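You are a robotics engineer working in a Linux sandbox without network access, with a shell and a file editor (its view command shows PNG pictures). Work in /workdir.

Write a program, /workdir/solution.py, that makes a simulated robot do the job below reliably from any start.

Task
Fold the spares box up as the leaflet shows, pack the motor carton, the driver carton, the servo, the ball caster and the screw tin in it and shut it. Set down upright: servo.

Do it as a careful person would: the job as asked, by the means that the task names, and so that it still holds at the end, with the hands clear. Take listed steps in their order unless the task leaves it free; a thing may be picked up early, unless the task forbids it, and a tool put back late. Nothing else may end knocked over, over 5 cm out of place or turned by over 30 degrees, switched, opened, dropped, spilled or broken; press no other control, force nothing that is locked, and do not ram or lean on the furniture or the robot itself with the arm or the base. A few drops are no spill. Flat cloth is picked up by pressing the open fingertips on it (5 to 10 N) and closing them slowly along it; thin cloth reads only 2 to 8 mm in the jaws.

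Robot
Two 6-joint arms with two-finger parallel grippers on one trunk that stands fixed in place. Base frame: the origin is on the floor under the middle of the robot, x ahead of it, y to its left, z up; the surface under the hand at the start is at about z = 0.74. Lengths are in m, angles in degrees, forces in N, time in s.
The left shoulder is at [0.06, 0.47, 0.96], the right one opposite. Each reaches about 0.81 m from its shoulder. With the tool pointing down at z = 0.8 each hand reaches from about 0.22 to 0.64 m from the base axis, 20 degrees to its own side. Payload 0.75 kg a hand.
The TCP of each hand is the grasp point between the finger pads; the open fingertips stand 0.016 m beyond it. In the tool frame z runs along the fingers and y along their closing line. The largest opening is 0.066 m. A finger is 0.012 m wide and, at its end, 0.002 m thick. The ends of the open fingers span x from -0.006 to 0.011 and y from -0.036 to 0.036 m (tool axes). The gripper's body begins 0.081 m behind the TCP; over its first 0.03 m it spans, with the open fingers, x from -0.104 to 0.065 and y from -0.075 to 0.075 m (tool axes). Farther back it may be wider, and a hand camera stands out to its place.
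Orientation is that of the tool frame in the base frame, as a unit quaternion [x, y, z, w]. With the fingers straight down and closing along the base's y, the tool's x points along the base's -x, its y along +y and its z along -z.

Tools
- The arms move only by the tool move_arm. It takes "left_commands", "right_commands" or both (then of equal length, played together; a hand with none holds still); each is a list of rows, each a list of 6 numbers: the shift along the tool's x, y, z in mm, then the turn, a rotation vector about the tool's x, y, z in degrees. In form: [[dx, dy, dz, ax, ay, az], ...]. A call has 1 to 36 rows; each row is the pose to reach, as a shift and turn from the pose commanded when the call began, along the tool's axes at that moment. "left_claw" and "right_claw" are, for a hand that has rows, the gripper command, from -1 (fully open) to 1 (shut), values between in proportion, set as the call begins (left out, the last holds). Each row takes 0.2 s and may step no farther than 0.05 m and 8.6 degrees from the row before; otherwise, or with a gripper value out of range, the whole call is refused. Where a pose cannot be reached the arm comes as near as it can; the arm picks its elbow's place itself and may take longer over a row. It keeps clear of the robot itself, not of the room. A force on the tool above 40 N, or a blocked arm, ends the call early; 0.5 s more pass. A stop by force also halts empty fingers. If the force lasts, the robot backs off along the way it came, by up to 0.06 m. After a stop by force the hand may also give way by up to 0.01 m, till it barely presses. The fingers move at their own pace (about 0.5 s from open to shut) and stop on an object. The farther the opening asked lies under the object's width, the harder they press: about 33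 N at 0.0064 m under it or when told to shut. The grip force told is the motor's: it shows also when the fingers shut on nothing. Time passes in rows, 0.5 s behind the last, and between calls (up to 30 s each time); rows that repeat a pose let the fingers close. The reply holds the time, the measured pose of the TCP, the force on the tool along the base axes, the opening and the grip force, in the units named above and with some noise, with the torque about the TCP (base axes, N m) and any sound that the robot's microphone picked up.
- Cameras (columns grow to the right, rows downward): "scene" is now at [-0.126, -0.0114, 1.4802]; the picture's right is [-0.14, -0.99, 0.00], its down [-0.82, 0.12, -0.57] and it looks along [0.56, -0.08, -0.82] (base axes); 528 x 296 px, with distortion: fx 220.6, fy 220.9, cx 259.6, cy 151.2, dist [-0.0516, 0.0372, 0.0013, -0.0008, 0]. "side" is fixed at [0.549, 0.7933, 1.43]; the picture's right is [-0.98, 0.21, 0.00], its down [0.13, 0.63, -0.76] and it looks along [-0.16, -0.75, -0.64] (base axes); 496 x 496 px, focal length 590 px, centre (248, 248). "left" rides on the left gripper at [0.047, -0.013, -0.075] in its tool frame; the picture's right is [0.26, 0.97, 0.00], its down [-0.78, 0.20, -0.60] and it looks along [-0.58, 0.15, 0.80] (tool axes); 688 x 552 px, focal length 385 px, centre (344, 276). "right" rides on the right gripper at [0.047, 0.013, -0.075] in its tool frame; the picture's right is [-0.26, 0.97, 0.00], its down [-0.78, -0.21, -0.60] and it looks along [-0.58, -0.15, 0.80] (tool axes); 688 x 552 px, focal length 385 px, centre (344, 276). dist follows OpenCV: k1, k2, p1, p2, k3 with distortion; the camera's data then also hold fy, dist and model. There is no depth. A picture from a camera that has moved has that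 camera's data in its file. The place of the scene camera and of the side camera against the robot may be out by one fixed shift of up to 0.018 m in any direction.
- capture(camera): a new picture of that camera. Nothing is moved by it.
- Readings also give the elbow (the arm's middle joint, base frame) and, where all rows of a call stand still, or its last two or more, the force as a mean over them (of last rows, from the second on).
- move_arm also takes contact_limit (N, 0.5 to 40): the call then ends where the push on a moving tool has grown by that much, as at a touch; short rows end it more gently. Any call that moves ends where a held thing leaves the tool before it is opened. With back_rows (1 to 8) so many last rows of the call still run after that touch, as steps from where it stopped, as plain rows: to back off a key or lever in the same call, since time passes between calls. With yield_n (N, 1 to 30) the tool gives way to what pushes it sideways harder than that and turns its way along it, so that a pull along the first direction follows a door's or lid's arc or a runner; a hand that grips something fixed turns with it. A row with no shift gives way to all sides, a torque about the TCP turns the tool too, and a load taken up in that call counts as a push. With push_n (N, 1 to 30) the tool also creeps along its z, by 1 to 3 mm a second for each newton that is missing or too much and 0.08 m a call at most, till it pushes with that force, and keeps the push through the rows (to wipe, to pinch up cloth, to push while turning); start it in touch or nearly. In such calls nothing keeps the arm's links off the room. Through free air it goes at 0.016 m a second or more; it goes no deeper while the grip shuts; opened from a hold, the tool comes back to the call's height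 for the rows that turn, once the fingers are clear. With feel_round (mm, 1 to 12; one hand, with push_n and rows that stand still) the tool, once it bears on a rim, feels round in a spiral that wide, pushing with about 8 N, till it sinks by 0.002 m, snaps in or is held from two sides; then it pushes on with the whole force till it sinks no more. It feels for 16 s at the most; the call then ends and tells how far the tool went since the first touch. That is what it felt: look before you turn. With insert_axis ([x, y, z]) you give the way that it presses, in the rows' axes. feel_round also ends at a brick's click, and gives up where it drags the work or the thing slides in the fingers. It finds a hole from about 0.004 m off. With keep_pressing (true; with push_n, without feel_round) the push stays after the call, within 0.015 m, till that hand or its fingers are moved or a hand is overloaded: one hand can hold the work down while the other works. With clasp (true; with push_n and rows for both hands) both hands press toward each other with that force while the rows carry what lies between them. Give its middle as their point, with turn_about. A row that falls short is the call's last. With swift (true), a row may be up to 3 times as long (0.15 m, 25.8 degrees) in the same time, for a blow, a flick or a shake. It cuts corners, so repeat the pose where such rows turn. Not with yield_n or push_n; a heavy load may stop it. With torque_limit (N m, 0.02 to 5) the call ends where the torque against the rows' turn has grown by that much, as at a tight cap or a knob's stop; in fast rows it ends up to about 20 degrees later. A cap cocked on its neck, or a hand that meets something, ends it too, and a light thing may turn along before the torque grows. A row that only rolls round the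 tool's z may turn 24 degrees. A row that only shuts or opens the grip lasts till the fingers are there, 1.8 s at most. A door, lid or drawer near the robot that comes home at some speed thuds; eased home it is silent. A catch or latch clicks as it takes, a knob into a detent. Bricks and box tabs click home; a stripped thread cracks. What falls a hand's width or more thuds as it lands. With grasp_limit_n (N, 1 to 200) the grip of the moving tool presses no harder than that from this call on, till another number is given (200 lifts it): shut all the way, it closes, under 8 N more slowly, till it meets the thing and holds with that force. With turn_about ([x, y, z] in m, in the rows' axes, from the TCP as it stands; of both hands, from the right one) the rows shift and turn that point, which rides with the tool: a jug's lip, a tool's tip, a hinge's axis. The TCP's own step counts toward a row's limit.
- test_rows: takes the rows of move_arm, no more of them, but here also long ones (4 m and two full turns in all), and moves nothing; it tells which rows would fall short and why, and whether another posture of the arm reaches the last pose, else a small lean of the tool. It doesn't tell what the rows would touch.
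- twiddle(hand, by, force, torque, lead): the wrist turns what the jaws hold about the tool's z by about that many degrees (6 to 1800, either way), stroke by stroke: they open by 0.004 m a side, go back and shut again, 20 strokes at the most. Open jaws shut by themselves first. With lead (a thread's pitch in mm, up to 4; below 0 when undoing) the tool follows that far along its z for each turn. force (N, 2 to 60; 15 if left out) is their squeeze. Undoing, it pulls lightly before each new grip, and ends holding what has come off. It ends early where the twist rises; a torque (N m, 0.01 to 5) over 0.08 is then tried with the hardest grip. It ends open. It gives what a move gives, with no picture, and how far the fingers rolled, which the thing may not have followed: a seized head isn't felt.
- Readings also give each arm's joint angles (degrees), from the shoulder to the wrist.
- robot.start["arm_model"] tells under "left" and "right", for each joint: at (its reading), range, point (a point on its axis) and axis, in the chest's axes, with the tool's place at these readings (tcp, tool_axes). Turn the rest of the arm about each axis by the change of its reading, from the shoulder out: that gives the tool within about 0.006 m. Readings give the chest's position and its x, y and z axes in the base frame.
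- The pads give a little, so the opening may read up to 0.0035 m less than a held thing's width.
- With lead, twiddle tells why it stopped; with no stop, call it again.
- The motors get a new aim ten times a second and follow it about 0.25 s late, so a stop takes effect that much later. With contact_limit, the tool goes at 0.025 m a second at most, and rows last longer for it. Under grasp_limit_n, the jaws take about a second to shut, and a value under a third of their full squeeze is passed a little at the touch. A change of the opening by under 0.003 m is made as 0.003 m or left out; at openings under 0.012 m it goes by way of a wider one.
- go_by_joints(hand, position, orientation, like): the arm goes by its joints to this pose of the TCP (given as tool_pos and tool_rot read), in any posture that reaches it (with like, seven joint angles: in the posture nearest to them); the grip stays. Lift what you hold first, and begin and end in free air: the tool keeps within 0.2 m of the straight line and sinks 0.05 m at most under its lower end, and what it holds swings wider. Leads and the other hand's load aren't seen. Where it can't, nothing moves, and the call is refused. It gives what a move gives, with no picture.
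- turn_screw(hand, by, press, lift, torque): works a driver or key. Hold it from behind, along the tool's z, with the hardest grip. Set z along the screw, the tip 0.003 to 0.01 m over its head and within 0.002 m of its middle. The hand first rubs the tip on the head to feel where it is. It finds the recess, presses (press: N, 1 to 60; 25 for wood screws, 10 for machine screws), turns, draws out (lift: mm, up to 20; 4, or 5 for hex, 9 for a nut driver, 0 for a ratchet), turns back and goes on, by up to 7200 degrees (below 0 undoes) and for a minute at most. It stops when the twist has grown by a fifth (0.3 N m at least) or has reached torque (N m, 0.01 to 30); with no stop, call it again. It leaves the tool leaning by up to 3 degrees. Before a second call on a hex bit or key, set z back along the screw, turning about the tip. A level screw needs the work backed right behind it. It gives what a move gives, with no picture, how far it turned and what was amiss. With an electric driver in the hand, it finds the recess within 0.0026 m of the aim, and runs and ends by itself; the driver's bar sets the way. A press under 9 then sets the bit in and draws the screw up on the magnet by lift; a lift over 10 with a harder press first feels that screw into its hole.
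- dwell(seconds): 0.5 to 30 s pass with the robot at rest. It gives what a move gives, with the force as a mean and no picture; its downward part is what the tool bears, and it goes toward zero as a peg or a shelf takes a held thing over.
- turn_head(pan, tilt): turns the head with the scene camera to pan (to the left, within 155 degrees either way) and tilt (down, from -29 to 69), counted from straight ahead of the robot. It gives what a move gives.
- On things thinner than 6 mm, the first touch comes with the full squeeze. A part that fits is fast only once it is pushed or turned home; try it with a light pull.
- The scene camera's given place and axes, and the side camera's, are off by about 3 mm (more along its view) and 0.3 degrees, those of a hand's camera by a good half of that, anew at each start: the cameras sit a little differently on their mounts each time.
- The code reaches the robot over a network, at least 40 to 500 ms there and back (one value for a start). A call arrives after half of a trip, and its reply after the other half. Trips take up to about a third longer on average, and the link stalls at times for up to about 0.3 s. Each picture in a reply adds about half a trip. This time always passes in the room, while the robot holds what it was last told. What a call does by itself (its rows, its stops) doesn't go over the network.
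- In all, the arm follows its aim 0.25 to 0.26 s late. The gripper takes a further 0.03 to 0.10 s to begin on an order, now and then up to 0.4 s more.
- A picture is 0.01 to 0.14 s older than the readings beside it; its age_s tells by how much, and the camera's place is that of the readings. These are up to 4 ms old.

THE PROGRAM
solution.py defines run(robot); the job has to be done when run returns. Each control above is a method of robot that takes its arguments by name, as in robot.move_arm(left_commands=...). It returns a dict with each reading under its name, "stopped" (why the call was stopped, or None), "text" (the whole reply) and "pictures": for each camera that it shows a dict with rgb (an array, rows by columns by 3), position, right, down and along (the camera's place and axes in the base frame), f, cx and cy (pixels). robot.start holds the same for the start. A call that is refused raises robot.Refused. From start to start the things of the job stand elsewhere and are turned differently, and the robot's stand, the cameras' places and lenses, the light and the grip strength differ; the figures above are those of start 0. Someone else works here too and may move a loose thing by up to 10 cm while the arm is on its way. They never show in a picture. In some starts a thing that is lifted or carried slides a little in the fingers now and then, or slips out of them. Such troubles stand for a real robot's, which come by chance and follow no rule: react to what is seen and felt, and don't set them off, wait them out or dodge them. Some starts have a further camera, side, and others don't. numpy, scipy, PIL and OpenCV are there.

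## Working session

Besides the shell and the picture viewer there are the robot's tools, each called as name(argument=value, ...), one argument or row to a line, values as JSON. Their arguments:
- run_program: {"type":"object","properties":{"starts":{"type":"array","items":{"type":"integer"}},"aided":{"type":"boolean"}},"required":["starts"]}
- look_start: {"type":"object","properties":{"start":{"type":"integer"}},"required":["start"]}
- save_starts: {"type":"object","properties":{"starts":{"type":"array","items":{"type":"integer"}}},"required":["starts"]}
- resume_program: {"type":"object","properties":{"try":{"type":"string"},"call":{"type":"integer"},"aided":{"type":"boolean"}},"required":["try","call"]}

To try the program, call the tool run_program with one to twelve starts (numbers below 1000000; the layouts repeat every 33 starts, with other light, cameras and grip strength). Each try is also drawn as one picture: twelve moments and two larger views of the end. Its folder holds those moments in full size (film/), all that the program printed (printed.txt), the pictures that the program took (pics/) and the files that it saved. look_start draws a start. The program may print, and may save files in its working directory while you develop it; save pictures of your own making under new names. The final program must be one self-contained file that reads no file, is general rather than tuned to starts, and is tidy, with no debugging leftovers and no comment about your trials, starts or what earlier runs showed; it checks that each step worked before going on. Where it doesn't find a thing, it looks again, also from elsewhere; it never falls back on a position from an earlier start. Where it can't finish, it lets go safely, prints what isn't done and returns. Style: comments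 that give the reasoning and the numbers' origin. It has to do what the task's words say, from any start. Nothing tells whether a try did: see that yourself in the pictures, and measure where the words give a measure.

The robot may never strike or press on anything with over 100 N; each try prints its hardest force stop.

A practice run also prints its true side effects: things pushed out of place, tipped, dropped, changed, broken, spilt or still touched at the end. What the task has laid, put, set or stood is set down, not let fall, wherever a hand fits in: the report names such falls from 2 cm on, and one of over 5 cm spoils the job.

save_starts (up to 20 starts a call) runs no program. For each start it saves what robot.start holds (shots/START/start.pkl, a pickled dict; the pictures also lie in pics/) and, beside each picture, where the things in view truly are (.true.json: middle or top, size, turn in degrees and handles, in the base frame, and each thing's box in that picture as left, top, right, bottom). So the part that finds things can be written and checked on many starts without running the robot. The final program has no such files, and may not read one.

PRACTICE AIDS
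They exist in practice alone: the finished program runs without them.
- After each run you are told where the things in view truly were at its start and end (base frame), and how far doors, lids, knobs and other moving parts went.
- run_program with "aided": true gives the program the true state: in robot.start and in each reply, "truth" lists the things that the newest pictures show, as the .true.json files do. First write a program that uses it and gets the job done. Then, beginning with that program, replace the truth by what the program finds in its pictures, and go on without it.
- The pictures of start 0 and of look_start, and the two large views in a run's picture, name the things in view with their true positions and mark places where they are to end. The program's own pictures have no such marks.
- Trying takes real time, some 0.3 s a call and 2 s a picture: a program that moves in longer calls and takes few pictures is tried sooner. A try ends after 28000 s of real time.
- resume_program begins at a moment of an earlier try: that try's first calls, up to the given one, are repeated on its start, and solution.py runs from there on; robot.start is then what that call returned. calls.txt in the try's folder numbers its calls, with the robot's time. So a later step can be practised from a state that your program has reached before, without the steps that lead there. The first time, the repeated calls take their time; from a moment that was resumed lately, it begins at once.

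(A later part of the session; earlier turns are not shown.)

```bash
cd /workdir; ls; ls src v; wc -l src/*.py; cat v/harness.py
```

```text
pics
runs
shots
solution.py
src
start0
v
src:
a_head.py
b_arm.py
c_box.py
d_see.py
e_watch.py
f_fold.py
g_items.py
h_job.py

v:
__pycache__
a.png
avg.npy
avg.py
b.png
brief.sh
build.py
cal.pkl
cal.py
cal2.py
cal3.py
cal4.py
cal5.py
cal6.py
chk.py
col.py
crop.py
dev.py
dry.py
e.py
ed.py
err15.pkl
err_048_start20.pkl
err_048_start25.pkl
err_048_start30.pkl
exp.py
fing.py
flat.py
g.py
h_job_old.txt
harness.py
kin.py
last.sh
lay.py
lint.py
m.py
show.py
show_avg.py
side.py
src_069
src_070
stiff.py
sum.sh
t_aside.py
t_bias.py
t_cal.py
t_cal2.py
t_cal3.py
t_conf.py
t_conf2.py
t_crop.py
t_design.py
t_dry.py
t_edge.py
t_edge2.py
t_find.py
t_find2.py
t_find3.py
t_front.py
t_gr.py
t_ground.py
t_hand.py
t_in.py
t_items0.py
t_items1.py
t_items2.py
t_items3.py
t_leaf.py
t_lie.py
t_lie2.py
t_lie3.py
t_lock.py
t_look.py
t_look2.py
t_mark.py
t_mount.py
t_p2.py
t_p3.py
t_plain.py
t_plan.py
t_plan2.py
t_pose.py
t_r2.py
t_reach.py
t_right.py
t_right2.py
t_slot.py
t_tip.py
t_track.py
t_views.py
tile.py
topple.py
x2.py
x3.py
   112 src/a_head.py
   309 src/b_arm.py
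    57 src/c_box.py
   225 src/d_see.py
   351 src/e_watch.py
   483 src/f_fold.py
   462 src/g_items.py
   326 src/h_job.py
  2325 total
import sys; sys.path.insert(0,'/workdir/v')
from x3 import *
run=runner(whole)
```

```bash
cd /workdir; cat src/g_items.py
```

```text
# ---------------------------------------------------------------- the things to pack

def block(length, width, low, high):
    """Corners of a cuboid (m) from its sizes (mm)."""
    return np.array(list(product((-length / 2, length / 2), (-width / 2, width / 2), (low, high)))) / 1000


def drum(length, width, low, high):
    """Likewise for an upright cylinder, which may be oval."""
    return np.array([(length / 2 * np.cos(a), width / 2 * np.sin(a), z)
                     for a in np.arange(0, 360, 20) * DEG for z in (low, high)]) / 1000


# Colour; the turn after which it looks the same; whether the part that is gripped is round, and its
# width (m); the convex parts (long side along x); a white patch on top (x, height, diameter); and the
# score from which a close view is believed, which is above what shadows and the leads can reach.
Thing = namedtuple("Thing", "colour period round width parts patch least")
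THINGS = {
    "screw tin": Thing("red", 1, True, 0.042, [drum(42, 42, 0, 20)], (0, 20, 23), 0.4),
    "ball caster": Thing("metal", 180, True, 0.025, [drum(46, 27, 0, 2), drum(25, 25, 0, 18)], None, 0.52),
    "motor carton": Thing("green", 180, False, 0.030, [block(70, 30, 0, 30)], None, 0.4),
    "driver carton": Thing("blue", 180, False, 0.042, [block(55, 42, 0, 18)], None, 0.4),
    "servo": Thing("black", 360, False, 0.020, [block(40, 20, 0, 26), block(54, 20, 18, 20)], (10.5, 31, 20), 0.4),
}
# Two of them can stay on a side after a slip; their tops then point along y. The caster's upright
# faces mirror the table, so that only the upper edges of its flange and of its cup show.
ON_SIDE = pose(turn(U, -90 * DEG), (0, -0.0155, 0.01))
LYING = {
    "servo": Thing("black", 360, False, 0.031, [apply(ON_SIDE, part) for part in THINGS["servo"].parts], None, 0.5),
    "ball caster": Thing("metal", 360, False, 0.022,
                         [block(44, 3, 22, 26) - 0.0095 * V, block(18, 13, 22, 26) - 0.0015 * V], None, 0.62),
}
# Places in the box (mm). They leave room for the fingers between the columns and for the lid's flap
# in front. The rear ones are filled first, since the hand leans over the front ones.
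SLOTS = {"screw tin": (-46, 40), "ball caster": (6, 42), "motor carton": (52, 10),
         "driver carton": (-46, -18), "servo": (6, -18)}
GRIP = 20               # N: enough against sliding, and gentle with the cartons


def marks(c, colour, pale):
    """+1 where the picture has that colour, -1 where it has the ground's, 0 where it cannot tell.

    The ground is the brown table, or `pale`: the grey bench or the box's floor.
    """
    # Tints against a neutral grey; the table has -0.25 and -0.47.
    green, blue, light = np.log(c[..., 1] / c[..., 0]) - 0.25, np.log(c[..., 2] / c[..., 0]) - 0.47, c[..., 1]
    kinds = {"green": np.minimum((green - 0.15) / 0.15, (green - blue - 0.03) / 0.06),
             "blue": np.minimum((blue - 0.25) / 0.15, (blue - green - 0.08) / 0.08),
             "red": (-green - 0.45) / 0.12}
    coloured = np.max(list(kinds.values()), 0) > 0
    grey = ~coloured & (blue > -0.27) & (light > 0.5)
    # Metal, and the servo's shiny top, are told from pale ground by their brightness against it.
    known = np.float32(grey & pale) + 1e-4
    around = np.where(grey & pale, light, cv2.blur(light * known, (41, 41)) / cv2.blur(known, (41, 41)))
    level = np.log(light / (cv2.medianBlur(np.uint8(np.clip(around * 60, 1, 255)), 61) / 60))
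    kinds["metal"] = np.where(grey & ~(pale & (level > -0.19) & (level < 0.13)), 1, -1)
    sheen = np.minimum((1.05 - light) / 0.2, np.where(pale, (-0.45 - level) / 0.15, 1))
    lettering = np.minimum((green - blue - 0.36) / 0.08, (green + 0.3) / 0.08)     # yellow, on the servo's side
    kinds["black"] = np.max([(0.4 - light) / 0.1, np.minimum(sheen, (blue + 0.32) / 0.08), lettering], 0)
    kinds["white"] = np.minimum((light - 0.8) / 0.3, (blue + 0.37) / 0.1)
    mark = np.clip(kinds[colour], -1, 1)
    mark[coloured & (mark < 0 if colour in ("green", "blue", "red") else True) | (light < 0.03)] = 0
    return np.float32(mark)


def locate(view, thing, near, reach, seam, cell=0.001, allowed=None):
    """Slide the thing's outline over the picture, within reach of a pose: best score (to 1) and pose."""
    # The picture is laid on the table's plane, with a margin of m cells for the largest outline.
    middle, m = np.r_[near[:2, 3], TABLE], int(0.085 / cell)
    s = np.arange(-m - int(reach / cell), m + int(reach / cell) + 1) * cell
    P = middle + np.stack(np.meshgrid(s, s, [0], indexing="ij"), -1)[:, :, 0]
    pale = (P[..., 1] < seam + 0.004) | (near[2, 3] > TABLE + 0.001)
    seen, white = (marks(view.colours(view.project(P)), c, pale) for c in (thing.colour, "white"))
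    P = P[m:-m, m:-m]
    barred = 0 if allowed is None else ~lookup(allowed, P.reshape(-1, 3)).reshape(P.shape[:2])

    def shadow(T, parts):
        shape = np.zeros((2 * m + 1, 2 * m + 1), np.float32)
        for part in parts:
            Q = (cast(apply(T, part), view.camera[:3, 3]) - middle)[:, 1::-1] / cell + m
            cv2.fillConvexPoly(shape, cv2.convexHull(np.round(Q * 8).astype(np.int32)), 1, shift=3)
        return shape

    found = []
    for a in range(0, thing.period, 3 if cell < 0.002 else 10):
        T = pose(turn(UP, a * DEG), middle)
        shape, score = shadow(T, thing.parts), -1.0 * barred
        ring = cv2.dilate(shape, np.ones((2 * int(0.0095 / cell) + 1,) * 2)) - shape
        if thing.patch:
            x, z, size = thing.patch
            patch, core = (shadow(T, [drum(d, d, z, z) + (x / 1000, 0, 0)])
                           for d in (size + 2500 * cell, size - 3000 * cell))
            shape *= 1 - patch
            score = score + (cv2.matchTemplate(white, core / core.sum(), cv2.TM_CCORR) - 1) / 5
        score = score + cv2.matchTemplate(seen, shape / shape.sum() - ring / ring.sum(), cv2.TM_CCORR) / 2
        at = np.unravel_index(score.argmax(), score.shape)
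        found.append((score[at], pose(T[:3, :3], P[at])))
    return max(found, key=lambda f: f[0])


def footprint(thing, T, margin=0.0):
    """Points round the ground that the thing takes up at T."""
    size = np.ptp(np.vstack(thing.parts), axis=0) / 2 + margin
    if thing.round:
        return apply(T, drum(2000 * size[0], 2000 * size[0], 0, 0)[::2])
    return apply(T, np.array([(-1, -1), (0, -1), (1, -1), (1, 1), (0, 1), (-1, 1)]) @ np.diag(size)[:2])


def tall(thing):
    return np.vstack(thing.parts)[:, 2].max()


def long(thing):
    return np.ptp(np.vstack(thing.parts)[:, 0])


def hold(thing, width, back, flip, aside):
    """Tool pose with the jaws along y round the thing, the hand leaning `back` along x and `aside`.

    The lower fingertip ends 7 mm over the table, which is more than the arm may be out.
    """
    R = turn(U, aside * DEG) @ tool_axes([np.sin(back * DEG), 0, -np.cos(back * DEG)], flip * V)
    low = 0.007 + 0.004 * np.sin(back * DEG) + (width / 2 + 0.01) * abs(np.sin(aside * DEG))
    middle = np.array([0, 0, max(0.6 * tall(thing), low + 0.004)])      # the pads cross the thing about there
    return pose(R, middle + R[:, 2] * (middle[2] - low) / -R[2, 2] - R @ TIP)


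# The thing's pose once it is in the jaws, the tool's pose against it, its width between the pads,
# the opening that goes round it, and the hand's lean.
Grasp = namedtuple("Grasp", "cost start tool width opening lean")


class Packer(Folder):
    """Finds the loose things and moves them with the right hand.

    self.things holds their poses, and self.shapes their shapes as they stand or lie.
    """

    def __init__(self, robot):
        super().__init__(robot)
        self.things, self.shapes, self.packed = {}, dict(THINGS), set()

    def toppled(self, name):
        """Whether it has to be stood up again. Only the servo must stand; the caster may lie."""
        return name == "servo" and self.shapes[name] is not THINGS[name]

    def outline(self, name, margin=0.0):
        return footprint(self.shapes[name], self.things[name], margin)

    def map_table(self):
        """See anew, with both arms out of the picture, where the table is bare."""
        for hand in HANDS:
            self.away(hand)
        self.survey(self.view("scene"))

    def without_box(self, view):
        """Black the box out: its shaded walls and bright floor would pass for servo or caster."""
        view.rgb[cv2.dilate(view.cover(faces(self.box, self.angles)), np.ones((3, 3))) > 0] = 0.01
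        return view

    def vacant(self, name):
        """The cells where that thing could stand: within reach, and not taken by anything else."""
        taken = faces(self.box, self.angles) + [self.outline(n, 0.012) for n in self.things if n != name]
        near = np.linalg.norm(GRID - self.arms["right"].shoulder, axis=2) < 0.92
        return (near & (self.ground == 0) & (GRID[..., 0] > 0.24) & (GRID[..., 0] < 0.76)
                & (GRID[..., 1] > self.seam - 0.2) & (grid_cover(taken) == 0))

    def view_of(self, target, distance):
        """The right hand's picture of a point, or None if it cannot get there."""
        T = self.viewpoint("right", target, distance)
        if T is not None:
            self.away("left")
            self.rise("right")
            self.travel("right", T)
            return self.view("right")
        return None

    def match(self, name, view, near, reach, allowed):
        """Best score and pose of the thing in a close view; notes whether it stands or lies."""
        self.shapes[name] = THINGS[name]
        best = locate(view, THINGS[name], near, reach, self.seam, allowed=allowed)
        if name in LYING and best[0] < 0.7:
            other = locate(view, LYING[name], near, reach, self.seam, allowed=allowed)
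            self.note("  match %s %.2f lying %.2f" % (name, best[0], other[0]))
            if other[0] > max(best[0] + 0.1, LYING[name].least):
                self.shapes[name], best = LYING[name], other
        return best

    def inspect(self, name, near):
        """Measure a thing from close by; False if it is not there."""
        view = self.view_of(near[:3, 3] + UP * 0.01, 0.22)
        score, T = self.match(name, self.without_box(view), near, 0.04, self.vacant(name)) if view else (0, None)
        self.note("inspect %s %.2f%s" % (name, score, " LYING" * (self.shapes[name] is not THINGS[name])))
        self.things.pop(name, None)
        if score > self.shapes[name].least:
            self.things[name] = T
        return name in self.things

    def find(self, name, view):
        """Find a thing in a wide view. There it is some ten pixels across, which is enough to
        confirm its place; a new place is only believed after a close look."""
        was, allowed = self.things.get(name), self.vacant(name)
        if was is not None and name not in self.packed:
            score, T = locate(view, self.shapes[name], was, 0.012, self.seam, 0.003, allowed)
            if score > 0.24 and apart(T, was)[0] < 0.009 or self.inspect(name, was):
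                return True
        for _ in range(3):
            score, T = locate(view, THINGS[name], on_table(0.48, -0.12, 0), 0.3, self.seam, 0.003, allowed)
            self.note("find %s %.2f" % (name, score))
            if score < 0.2:
                break
            if self.inspect(name, T):
                return True
            allowed &= np.linalg.norm(GRID - T[:3, 3], axis=2) > 0.04
        return False

    def wide_views(self):
        """The head's view, then the right hand's from high over the table, as long as they are asked for."""
        self.away("right")
        yield self.without_box(self.view("scene"))
        for x, y in ((0.58, -0.14), (0.38, -0.12), (0.55, 0.06), (0.5, -0.3)):
            view = self.view_of(np.array([x, y, TABLE]), 0.36)
            if view:
                yield self.without_box(view)

    def find_all(self, names):
        """Look with the head, then with the right hand from high above. Returns what is missing."""
        # Any grey spot looks a little like the caster, so it is sought where no other thing is.
        names = sorted(names, key=lambda n: n == "ball caster")
        missing = [name for name, views in zip(names, tee(self.wide_views(), len(names)))
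                   if not any(self.find(name, view) for view in views)]
        self.away("right")
        return missing

    def look_inside(self, name, view):
        """The thing's pose on the box's floor, or None. Less is asked of it where it is expected."""
        P = apply(inv(self.box), GRID)
        others = [footprint(THINGS[n], self.slot(n), 0.004) for n in self.packed - {name}]
        floor = (abs(P[..., 0]) < 0.08) & (abs(P[..., 1]) < 0.064) & (grid_cover(others) == 0)
        near, reach, least = (self.slot(name), 0.015, 0.25) if name in self.packed else (self.slot(), 0.08, 0.35)
        score, T = self.match(name, view, near, reach, floor)
        self.note("in box %s %.2f %s %s%s" % (name, score, name in self.packed, ((inv(self.slot(name)) @ T)[:2, 3] * 1000).round(), " LYING" * (self.shapes[name] is not THINGS[name])))
        return shifted(T, UP * CARD / 1000) if score > least else None

    def put_down(self):
        """Lower the load straight down, till it is on the table or touches something."""
        arm = self.arms["right"]
        self.follow("right", [shifted(arm.now, UP * (TABLE + 0.008 - apply(arm.now, TIP)[2]))], contact_limit=15)

    def clutter(self, but):
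        """Heights of all that the fingers have to keep clear of when they take that thing."""
        heights = 0.02 * (~self.plain & (GRID[..., 1] < self.seam - 0.02))
        heights[grid_cover([self.outline(but, 0.03)]) > 0] = 0
        inside = self.things[but][2, 3] > TABLE + 0.001
        # The margin beside the leaflet is for fast moves; a thing may stand within it.
        leaflet = cv2.erode(self.ground, np.ones((1, 7)))
        others = [grid_cover([self.outline(n, 0.006)]) * (tall(self.shapes[n]) + 0.006)
                  for n in self.things if n != but]
        return np.maximum.reduce([heights, leaflet, self.box_heights(1 if inside else 4), *others])

    def handy(self, T):
        """Whether the right hand can come down to T with its body clear of the table."""
        return (hand_points(T)[-len(HULL):, 2].min() > TABLE + 0.015
                and all(self.reaches("right", shifted(T, UP * z)) for z in (0, 0.06)))

    def grasps(self, name, square):
        """Ways to take the thing: `square` across its middle, or else in any way that will hold."""
        thing, heights, found = self.shapes[name], self.clutter(name), []
        askew = [(0, 0)] if square or thing.round else list(product(range(-45, 46, 15), (0, 0.014)))
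        out = unit((self.things[name][:3, 3] - self.arms["right"].shoulder) * (1, 1, 0))
        for spin, (skew, off) in product(range(0, 360, 30 if thing.round else 180 if square else 90), askew):
            endwise = bool(spin % 180) and not thing.round
            width, side = (long(thing), thing.width) if endwise else (thing.width, long(thing))
            slope = abs(np.tan(skew * DEG))
            least = (width + 0.01) / np.cos(skew * DEG) + 0.012 * slope       # the pads are 0.012 m wide
            facing = self.things[name] @ pose(turn(UP, spin * DEG))
            jaws = facing @ pose(turn(UP, skew * DEG), -off * U)
            # A pad that meets a corner would flip the thing away.
            if least > OPEN + 0.003 or off + slope * width / 2 > side / 2 - 0.008 or jaws[:3, 0] @ out < -0.3:
                continue
            # The closing jaws turn the thing square to them; a round one is taken to face the hand.
            start = jaws @ pose(turn(UP, -DEG * (spin if self.toppled(name) else 90 * endwise)), off * U)
            for back, flip, aside in product(range(0, 57, 8), (1, -1), (0,) if square else (0, -8, 8, -15, 15)):
                G = hold(thing, width, back, flip, aside)
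                upper = max(apply(G, fingertip(k, width))[2] for k in (-1, 1))
                # Where room is short, the jaws are opened no more than need be.
                for opening in np.minimum([least + 0.008, least], OPEN):
                    short = max(0, -self.room(jaws @ G, heights, opening))
                    if not short:
                        break
                if upper < tall(thing) - 0.005 and short < 0.012 and self.handy(jaws @ G):
                    # The plainest grasp is the cheapest: upright, square, in the middle and with room.
                    cost = (0.3 * back + 1.5 * abs(skew) + 3 * abs(aside) + 20 * endwise + 1000 * off
                            + 4000 * short + 8 * (opening == least))
                    found.append(Grasp(cost, start, inv(start) @ jaws @ G, width, opening, back))
        return found

    def passable(self, poses, heights):
        """Whether the right hand can go through these poses, in one posture and with room to spare."""
        joints = np.array([self.arms["right"].posture(T) for T in poses])
        return (abs(np.diff(joints, axis=0)).max() < 30 * DEG and all(self.room(T, heights, 0.04) > 0 for T in poses)
                and all(self.reaches("right", T) for T in poses))

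    def route(self, name, start, goal, G):
        """Poses of the thing on a low way to the goal, so that it would not fall far; or None."""
        heights, short = self.heights(), wrap(rotvec(inv(start) @ goal)[2])
        for via, spin in product((None, (0.46, -0.17), (0.52, -0.26)), (short, short - 2 * np.pi * np.sign(short))):
            stops = np.array([start[:2, 3], via or start[:2, 3], goal[:2, 3]])
            run = np.r_[0, np.cumsum(np.linalg.norm(np.diff(stops, axis=0), axis=1) + 1e-6)]
            way = [pose(turn(UP, s * spin) @ start[:3, :3], [*(np.interp(s * run[-1], run, c) for c in stops.T), TABLE])
                   for s in np.linspace(0, 1, 2 + int(max(run[-1] / 0.025, abs(spin) / (7 * DEG))))]
            lift = np.array([lookup(heights, footprint(self.shapes[name], T)).max() for T in way])
            # It may pass over the box's walls (0.048 m), but over nothing higher.
            if lift[2:-1].max(initial=0) > 0.07:
                continue
            lift = np.minimum(np.maximum.reduce([lift, np.r_[lift[1:], 0], np.r_[0, lift[:-1]]]), 0.048) + 0.01
            way = [shifted(T, UP * z) for T, z in zip(way, lift)]
            if self.passable([T @ G for T in way], heights):
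                return [start, *way, goal]
        return None

    def plan(self, name, grasps, goals, heights=None):
        """The best grasp and way to one of the goals (cost, pose), with room among the `heights`; or None."""
        options = sorted(product(grasps, goals),
                         key=lambda o: o[0].cost + o[1][0] + 3 * abs(rotvec(inv(o[0].start) @ o[1][1])[2]))
        fitting = ((grasp, goal) for grasp, (_, goal) in options[:1500]
                   if (heights is None or self.room(goal @ grasp.tool, heights, grasp.width + 0.012) > 0)
                   and self.handy(goal @ grasp.tool))
        for grasp, goal in islice(fitting, 40):
            way = self.route(name, grasp.start, goal, grasp.tool)
            if way:
                return grasp, way
        return None

    def righting(self, T, heights):
        """The grasp and way that stand the servo up on the spot if it lies at T; or None.

        It is taken by its ends, with the hand leaning over its top. The table leaves the hand
        room for 68 degrees, and from there the thing rocks onto its foot: its weight is over
        that from 55 degrees on.
        """
        thing, start = THINGS["servo"], T @ ON_SIDE
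        on_edge = about(np.eye(4), V * thing.width / 2, U, 68 - 90)
        for tilt, flip in ((55, 1), (48, 1), (61, -1), (67, -1)):
            R = tool_axes([0, np.sin(tilt * DEG), -np.cos(tilt * DEG)], flip * U)
            # The pads cross its flange and end 7.5 mm over the table.
            G = pose(R, (0, -0.002, 0.7 * tall(thing)) + R[:, 2] * (thing.width / 2 - 0.0055) / R[1, 2] - R @ TIP)
            if self.room(start @ G, heights) < 0 or not self.handy(start @ G):
                continue
            for spin in (0, 30, -30, 60, -60, 120, -120, 160, -160):
                poses = [T @ pose(turn(UP, s * spin * DEG), UP * 0.025) @ blend(ON_SIDE, on_edge, s)
                         for s in np.linspace(0, 1, 12 + abs(spin) // 10)]
                goal = shifted(poses[-1], -UP * 0.025)
                if (self.room(goal @ G, heights) > 0 and self.handy(goal @ G)
                        and self.passable([W @ G for W in poses], heights)):
                    return Grasp(0, start, G, long(thing), OPEN, tilt), [start, *poses, goal]
        return None

    def shift(self, name, grasp, way):
        """Take the thing, after a last look from just above it, and carry it along the way."""
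        hand, arm, G = "right", self.arms["right"], grasp.tool
        T = grasp.start @ G
        self.rise(hand)
        self.travel(hand, self.above(T, least=0.06))
        self.follow(hand, [shifted(T, UP * 0.035)], width=grasp.opening, free=True, grasp_limit_n=FULL)
        score, seen = locate(self.view(hand, grasp.opening), self.shapes[name], self.things[name], 0.02, self.seam)
        self.note("before %s %.2f %.1f" % (name, score, 1000 * apart(seen, self.things[name])[0]))
        if score < 0.2 or score > 0.65 and apart(seen, self.things[name])[0] > 0.008:
            raise Upset(f"the {name} has been moved")
        self.follow(hand, [T], step=0.01)
        if not self.settle(hand, T, 0.002, 2) and apply(arm.now, TIP)[2] > apply(T, TIP)[2] + 0.008:
            raise Upset(f"the fingers do not get down beside the {name}")
        self.grip(hand, 0, rows=6, grasp_limit_n=GRIP)
        self.note("got", hand)
        if not grasp.width - 0.006 < arm.width < grasp.opening - 0.004:
            raise Upset(f"the {name} is not between the fingers")
        self.load, held = name, min(arm.width, grasp.width)
        self.follow(hand, [W @ G for W in way[1:-1]], step=0.02, hold=0, relax=False)
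        self.note("over", hand)
        if arm.width < held - 0.012:
            raise Upset(f"the {name} has slipped")
        self.follow(hand, [shifted(way[-1] @ G, UP * 0.012)], step=0.015, hold=0, relax=False, onward=True)
        self.follow(hand, [way[-1] @ G], step=0.004, onward=True)
        self.settle(hand, way[-1] @ G, 0.003, 1)
        self.note("put", hand)
        self.load, self.things[name] = None, way[-1]
        self.grip(hand, min(max(arm.width, grasp.width) + 0.009, OPEN), grasp_limit_n=FULL)
        self.rise(hand)

    def at_work(self, P, margin=0.0):
        """Which points lie where the blank and the hands that fold it will sweep the table."""
        return (P[..., 0] < max(0.535, self.edge + 0.28) + margin) & (P[..., 1] > -0.112 - margin)

    def in_the_way(self, name):
        return self.at_work(self.outline(name)).any()

    def free_spots(self, name):
        """Bare places aside from the work, as (cost, pose)."""
        x, y, _ = np.moveaxis(GRID, 2, 0)
        own = (grid_cover([self.outline(name, 0.025)]) > 0) & (y > self.seam)
        others = grid_cover([self.outline(n) for n in self.things if n != name])
        free = (self.plain | own) & (self.heights(0) == 0) & (others == 0)
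        clear = cv2.distanceTransform(np.uint8(free), cv2.DIST_L2, 5) * CELL
        clear[self.at_work(GRID, 0.016)] = 0
        dx, dy, _ = np.moveaxis(GRID - self.arms["right"].shoulder, 2, 0)
        out, bearing = np.hypot(dx, dy), np.arctan2(dy, dx) / DEG
        # Best is a short way, to where the arm is not stretched, on the brown table.
        base = (40 * np.linalg.norm(GRID - self.things[name][:3, 3], axis=2) + 150 * np.clip(out - 0.58, 0, 1)
                + (y < self.seam + 0.02) * (32 if name == "ball caster" else 8))
        base[(y > -0.03) | (out > 0.7) | (out < 0.33)] = np.inf
        spots = []
        for yaw in range(-22, 90, 22):
            shape = footprint(self.shapes[name], on_table(*GRID[12, 12, :2], yaw))
            space = cv2.erode(clear, grid_cover([shape])[:25, :25])
            # A hand that leans far back can hardly turn the thing from facing the shoulder.
            cost = base + 1500 * np.clip(0.024 - space, 0, 1) + abs(yaw - bearing) * (0.1 + 0.6 * (out > 0.58))
            cost[space < 0.006] = np.inf
            for _ in range(15):
                at = np.unravel_index(cost.argmin(), cost.shape)
                if np.isfinite(cost[at]):
                    spots.append((cost[at], on_table(x[at], y[at], yaw)))
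                cost[np.hypot(x - x[at], y - y[at]) < 0.03] = np.inf
        return spots

    def park(self, name):
        """Put the thing on a free spot. If no square grasp is in reach, a slanting one will do."""
        spots, heights = self.free_spots(name), self.clutter(name)
        if self.toppled(name):
            # Best is a spot where it can be stood up, which is with its top away from the box.
            turned = ((cost, T @ pose(turn(UP, np.pi))) for cost, T in sorted(spots, key=lambda s: s[0]))
            good = list(islice((s for s in turned if self.righting(s[1], heights)), 8))
            spots = good + [(cost + 100, T @ pose(turn(UP, a * DEG))) for cost, T in good for a in (90, -90)] or spots
        for square in (True, False):
            plan = self.plan(name, self.grasps(name, square), spots, heights)
            if plan:
                self.shift(name, *plan)
                return True
        return False

    def slot(self, name=None):
        """That thing's place in the box, or else the middle of the box's floor."""
        return self.box @ pose(turn(UP, 90 * DEG), np.r_[SLOTS.get(name, (0, 0)), CARD] / 1000)

    def stow(self, name):
        """Put the thing in its place in the box, or at least more handily; False if it cannot be moved."""
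        if self.toppled(name):
            plan = self.righting(self.things[name], self.clutter(name))
        else:
            # The hand leans over the front wall, which leaves less room at the front places.
            most = min(25 + 0.35 * (SLOTS[name][1] + 18), 40)
            plan = self.plan(name, [g for g in self.grasps(name, True) if g.lean <= most], [(0, self.slot(name))])
        if not plan:
            return self.park(name)
        spot = self.things[name]
        self.shift(name, *plan)
        if self.toppled(name):
            self.shapes[name], self.things[name] = THINGS[name], spot
        else:
            self.packed.add(name)
        return True
```

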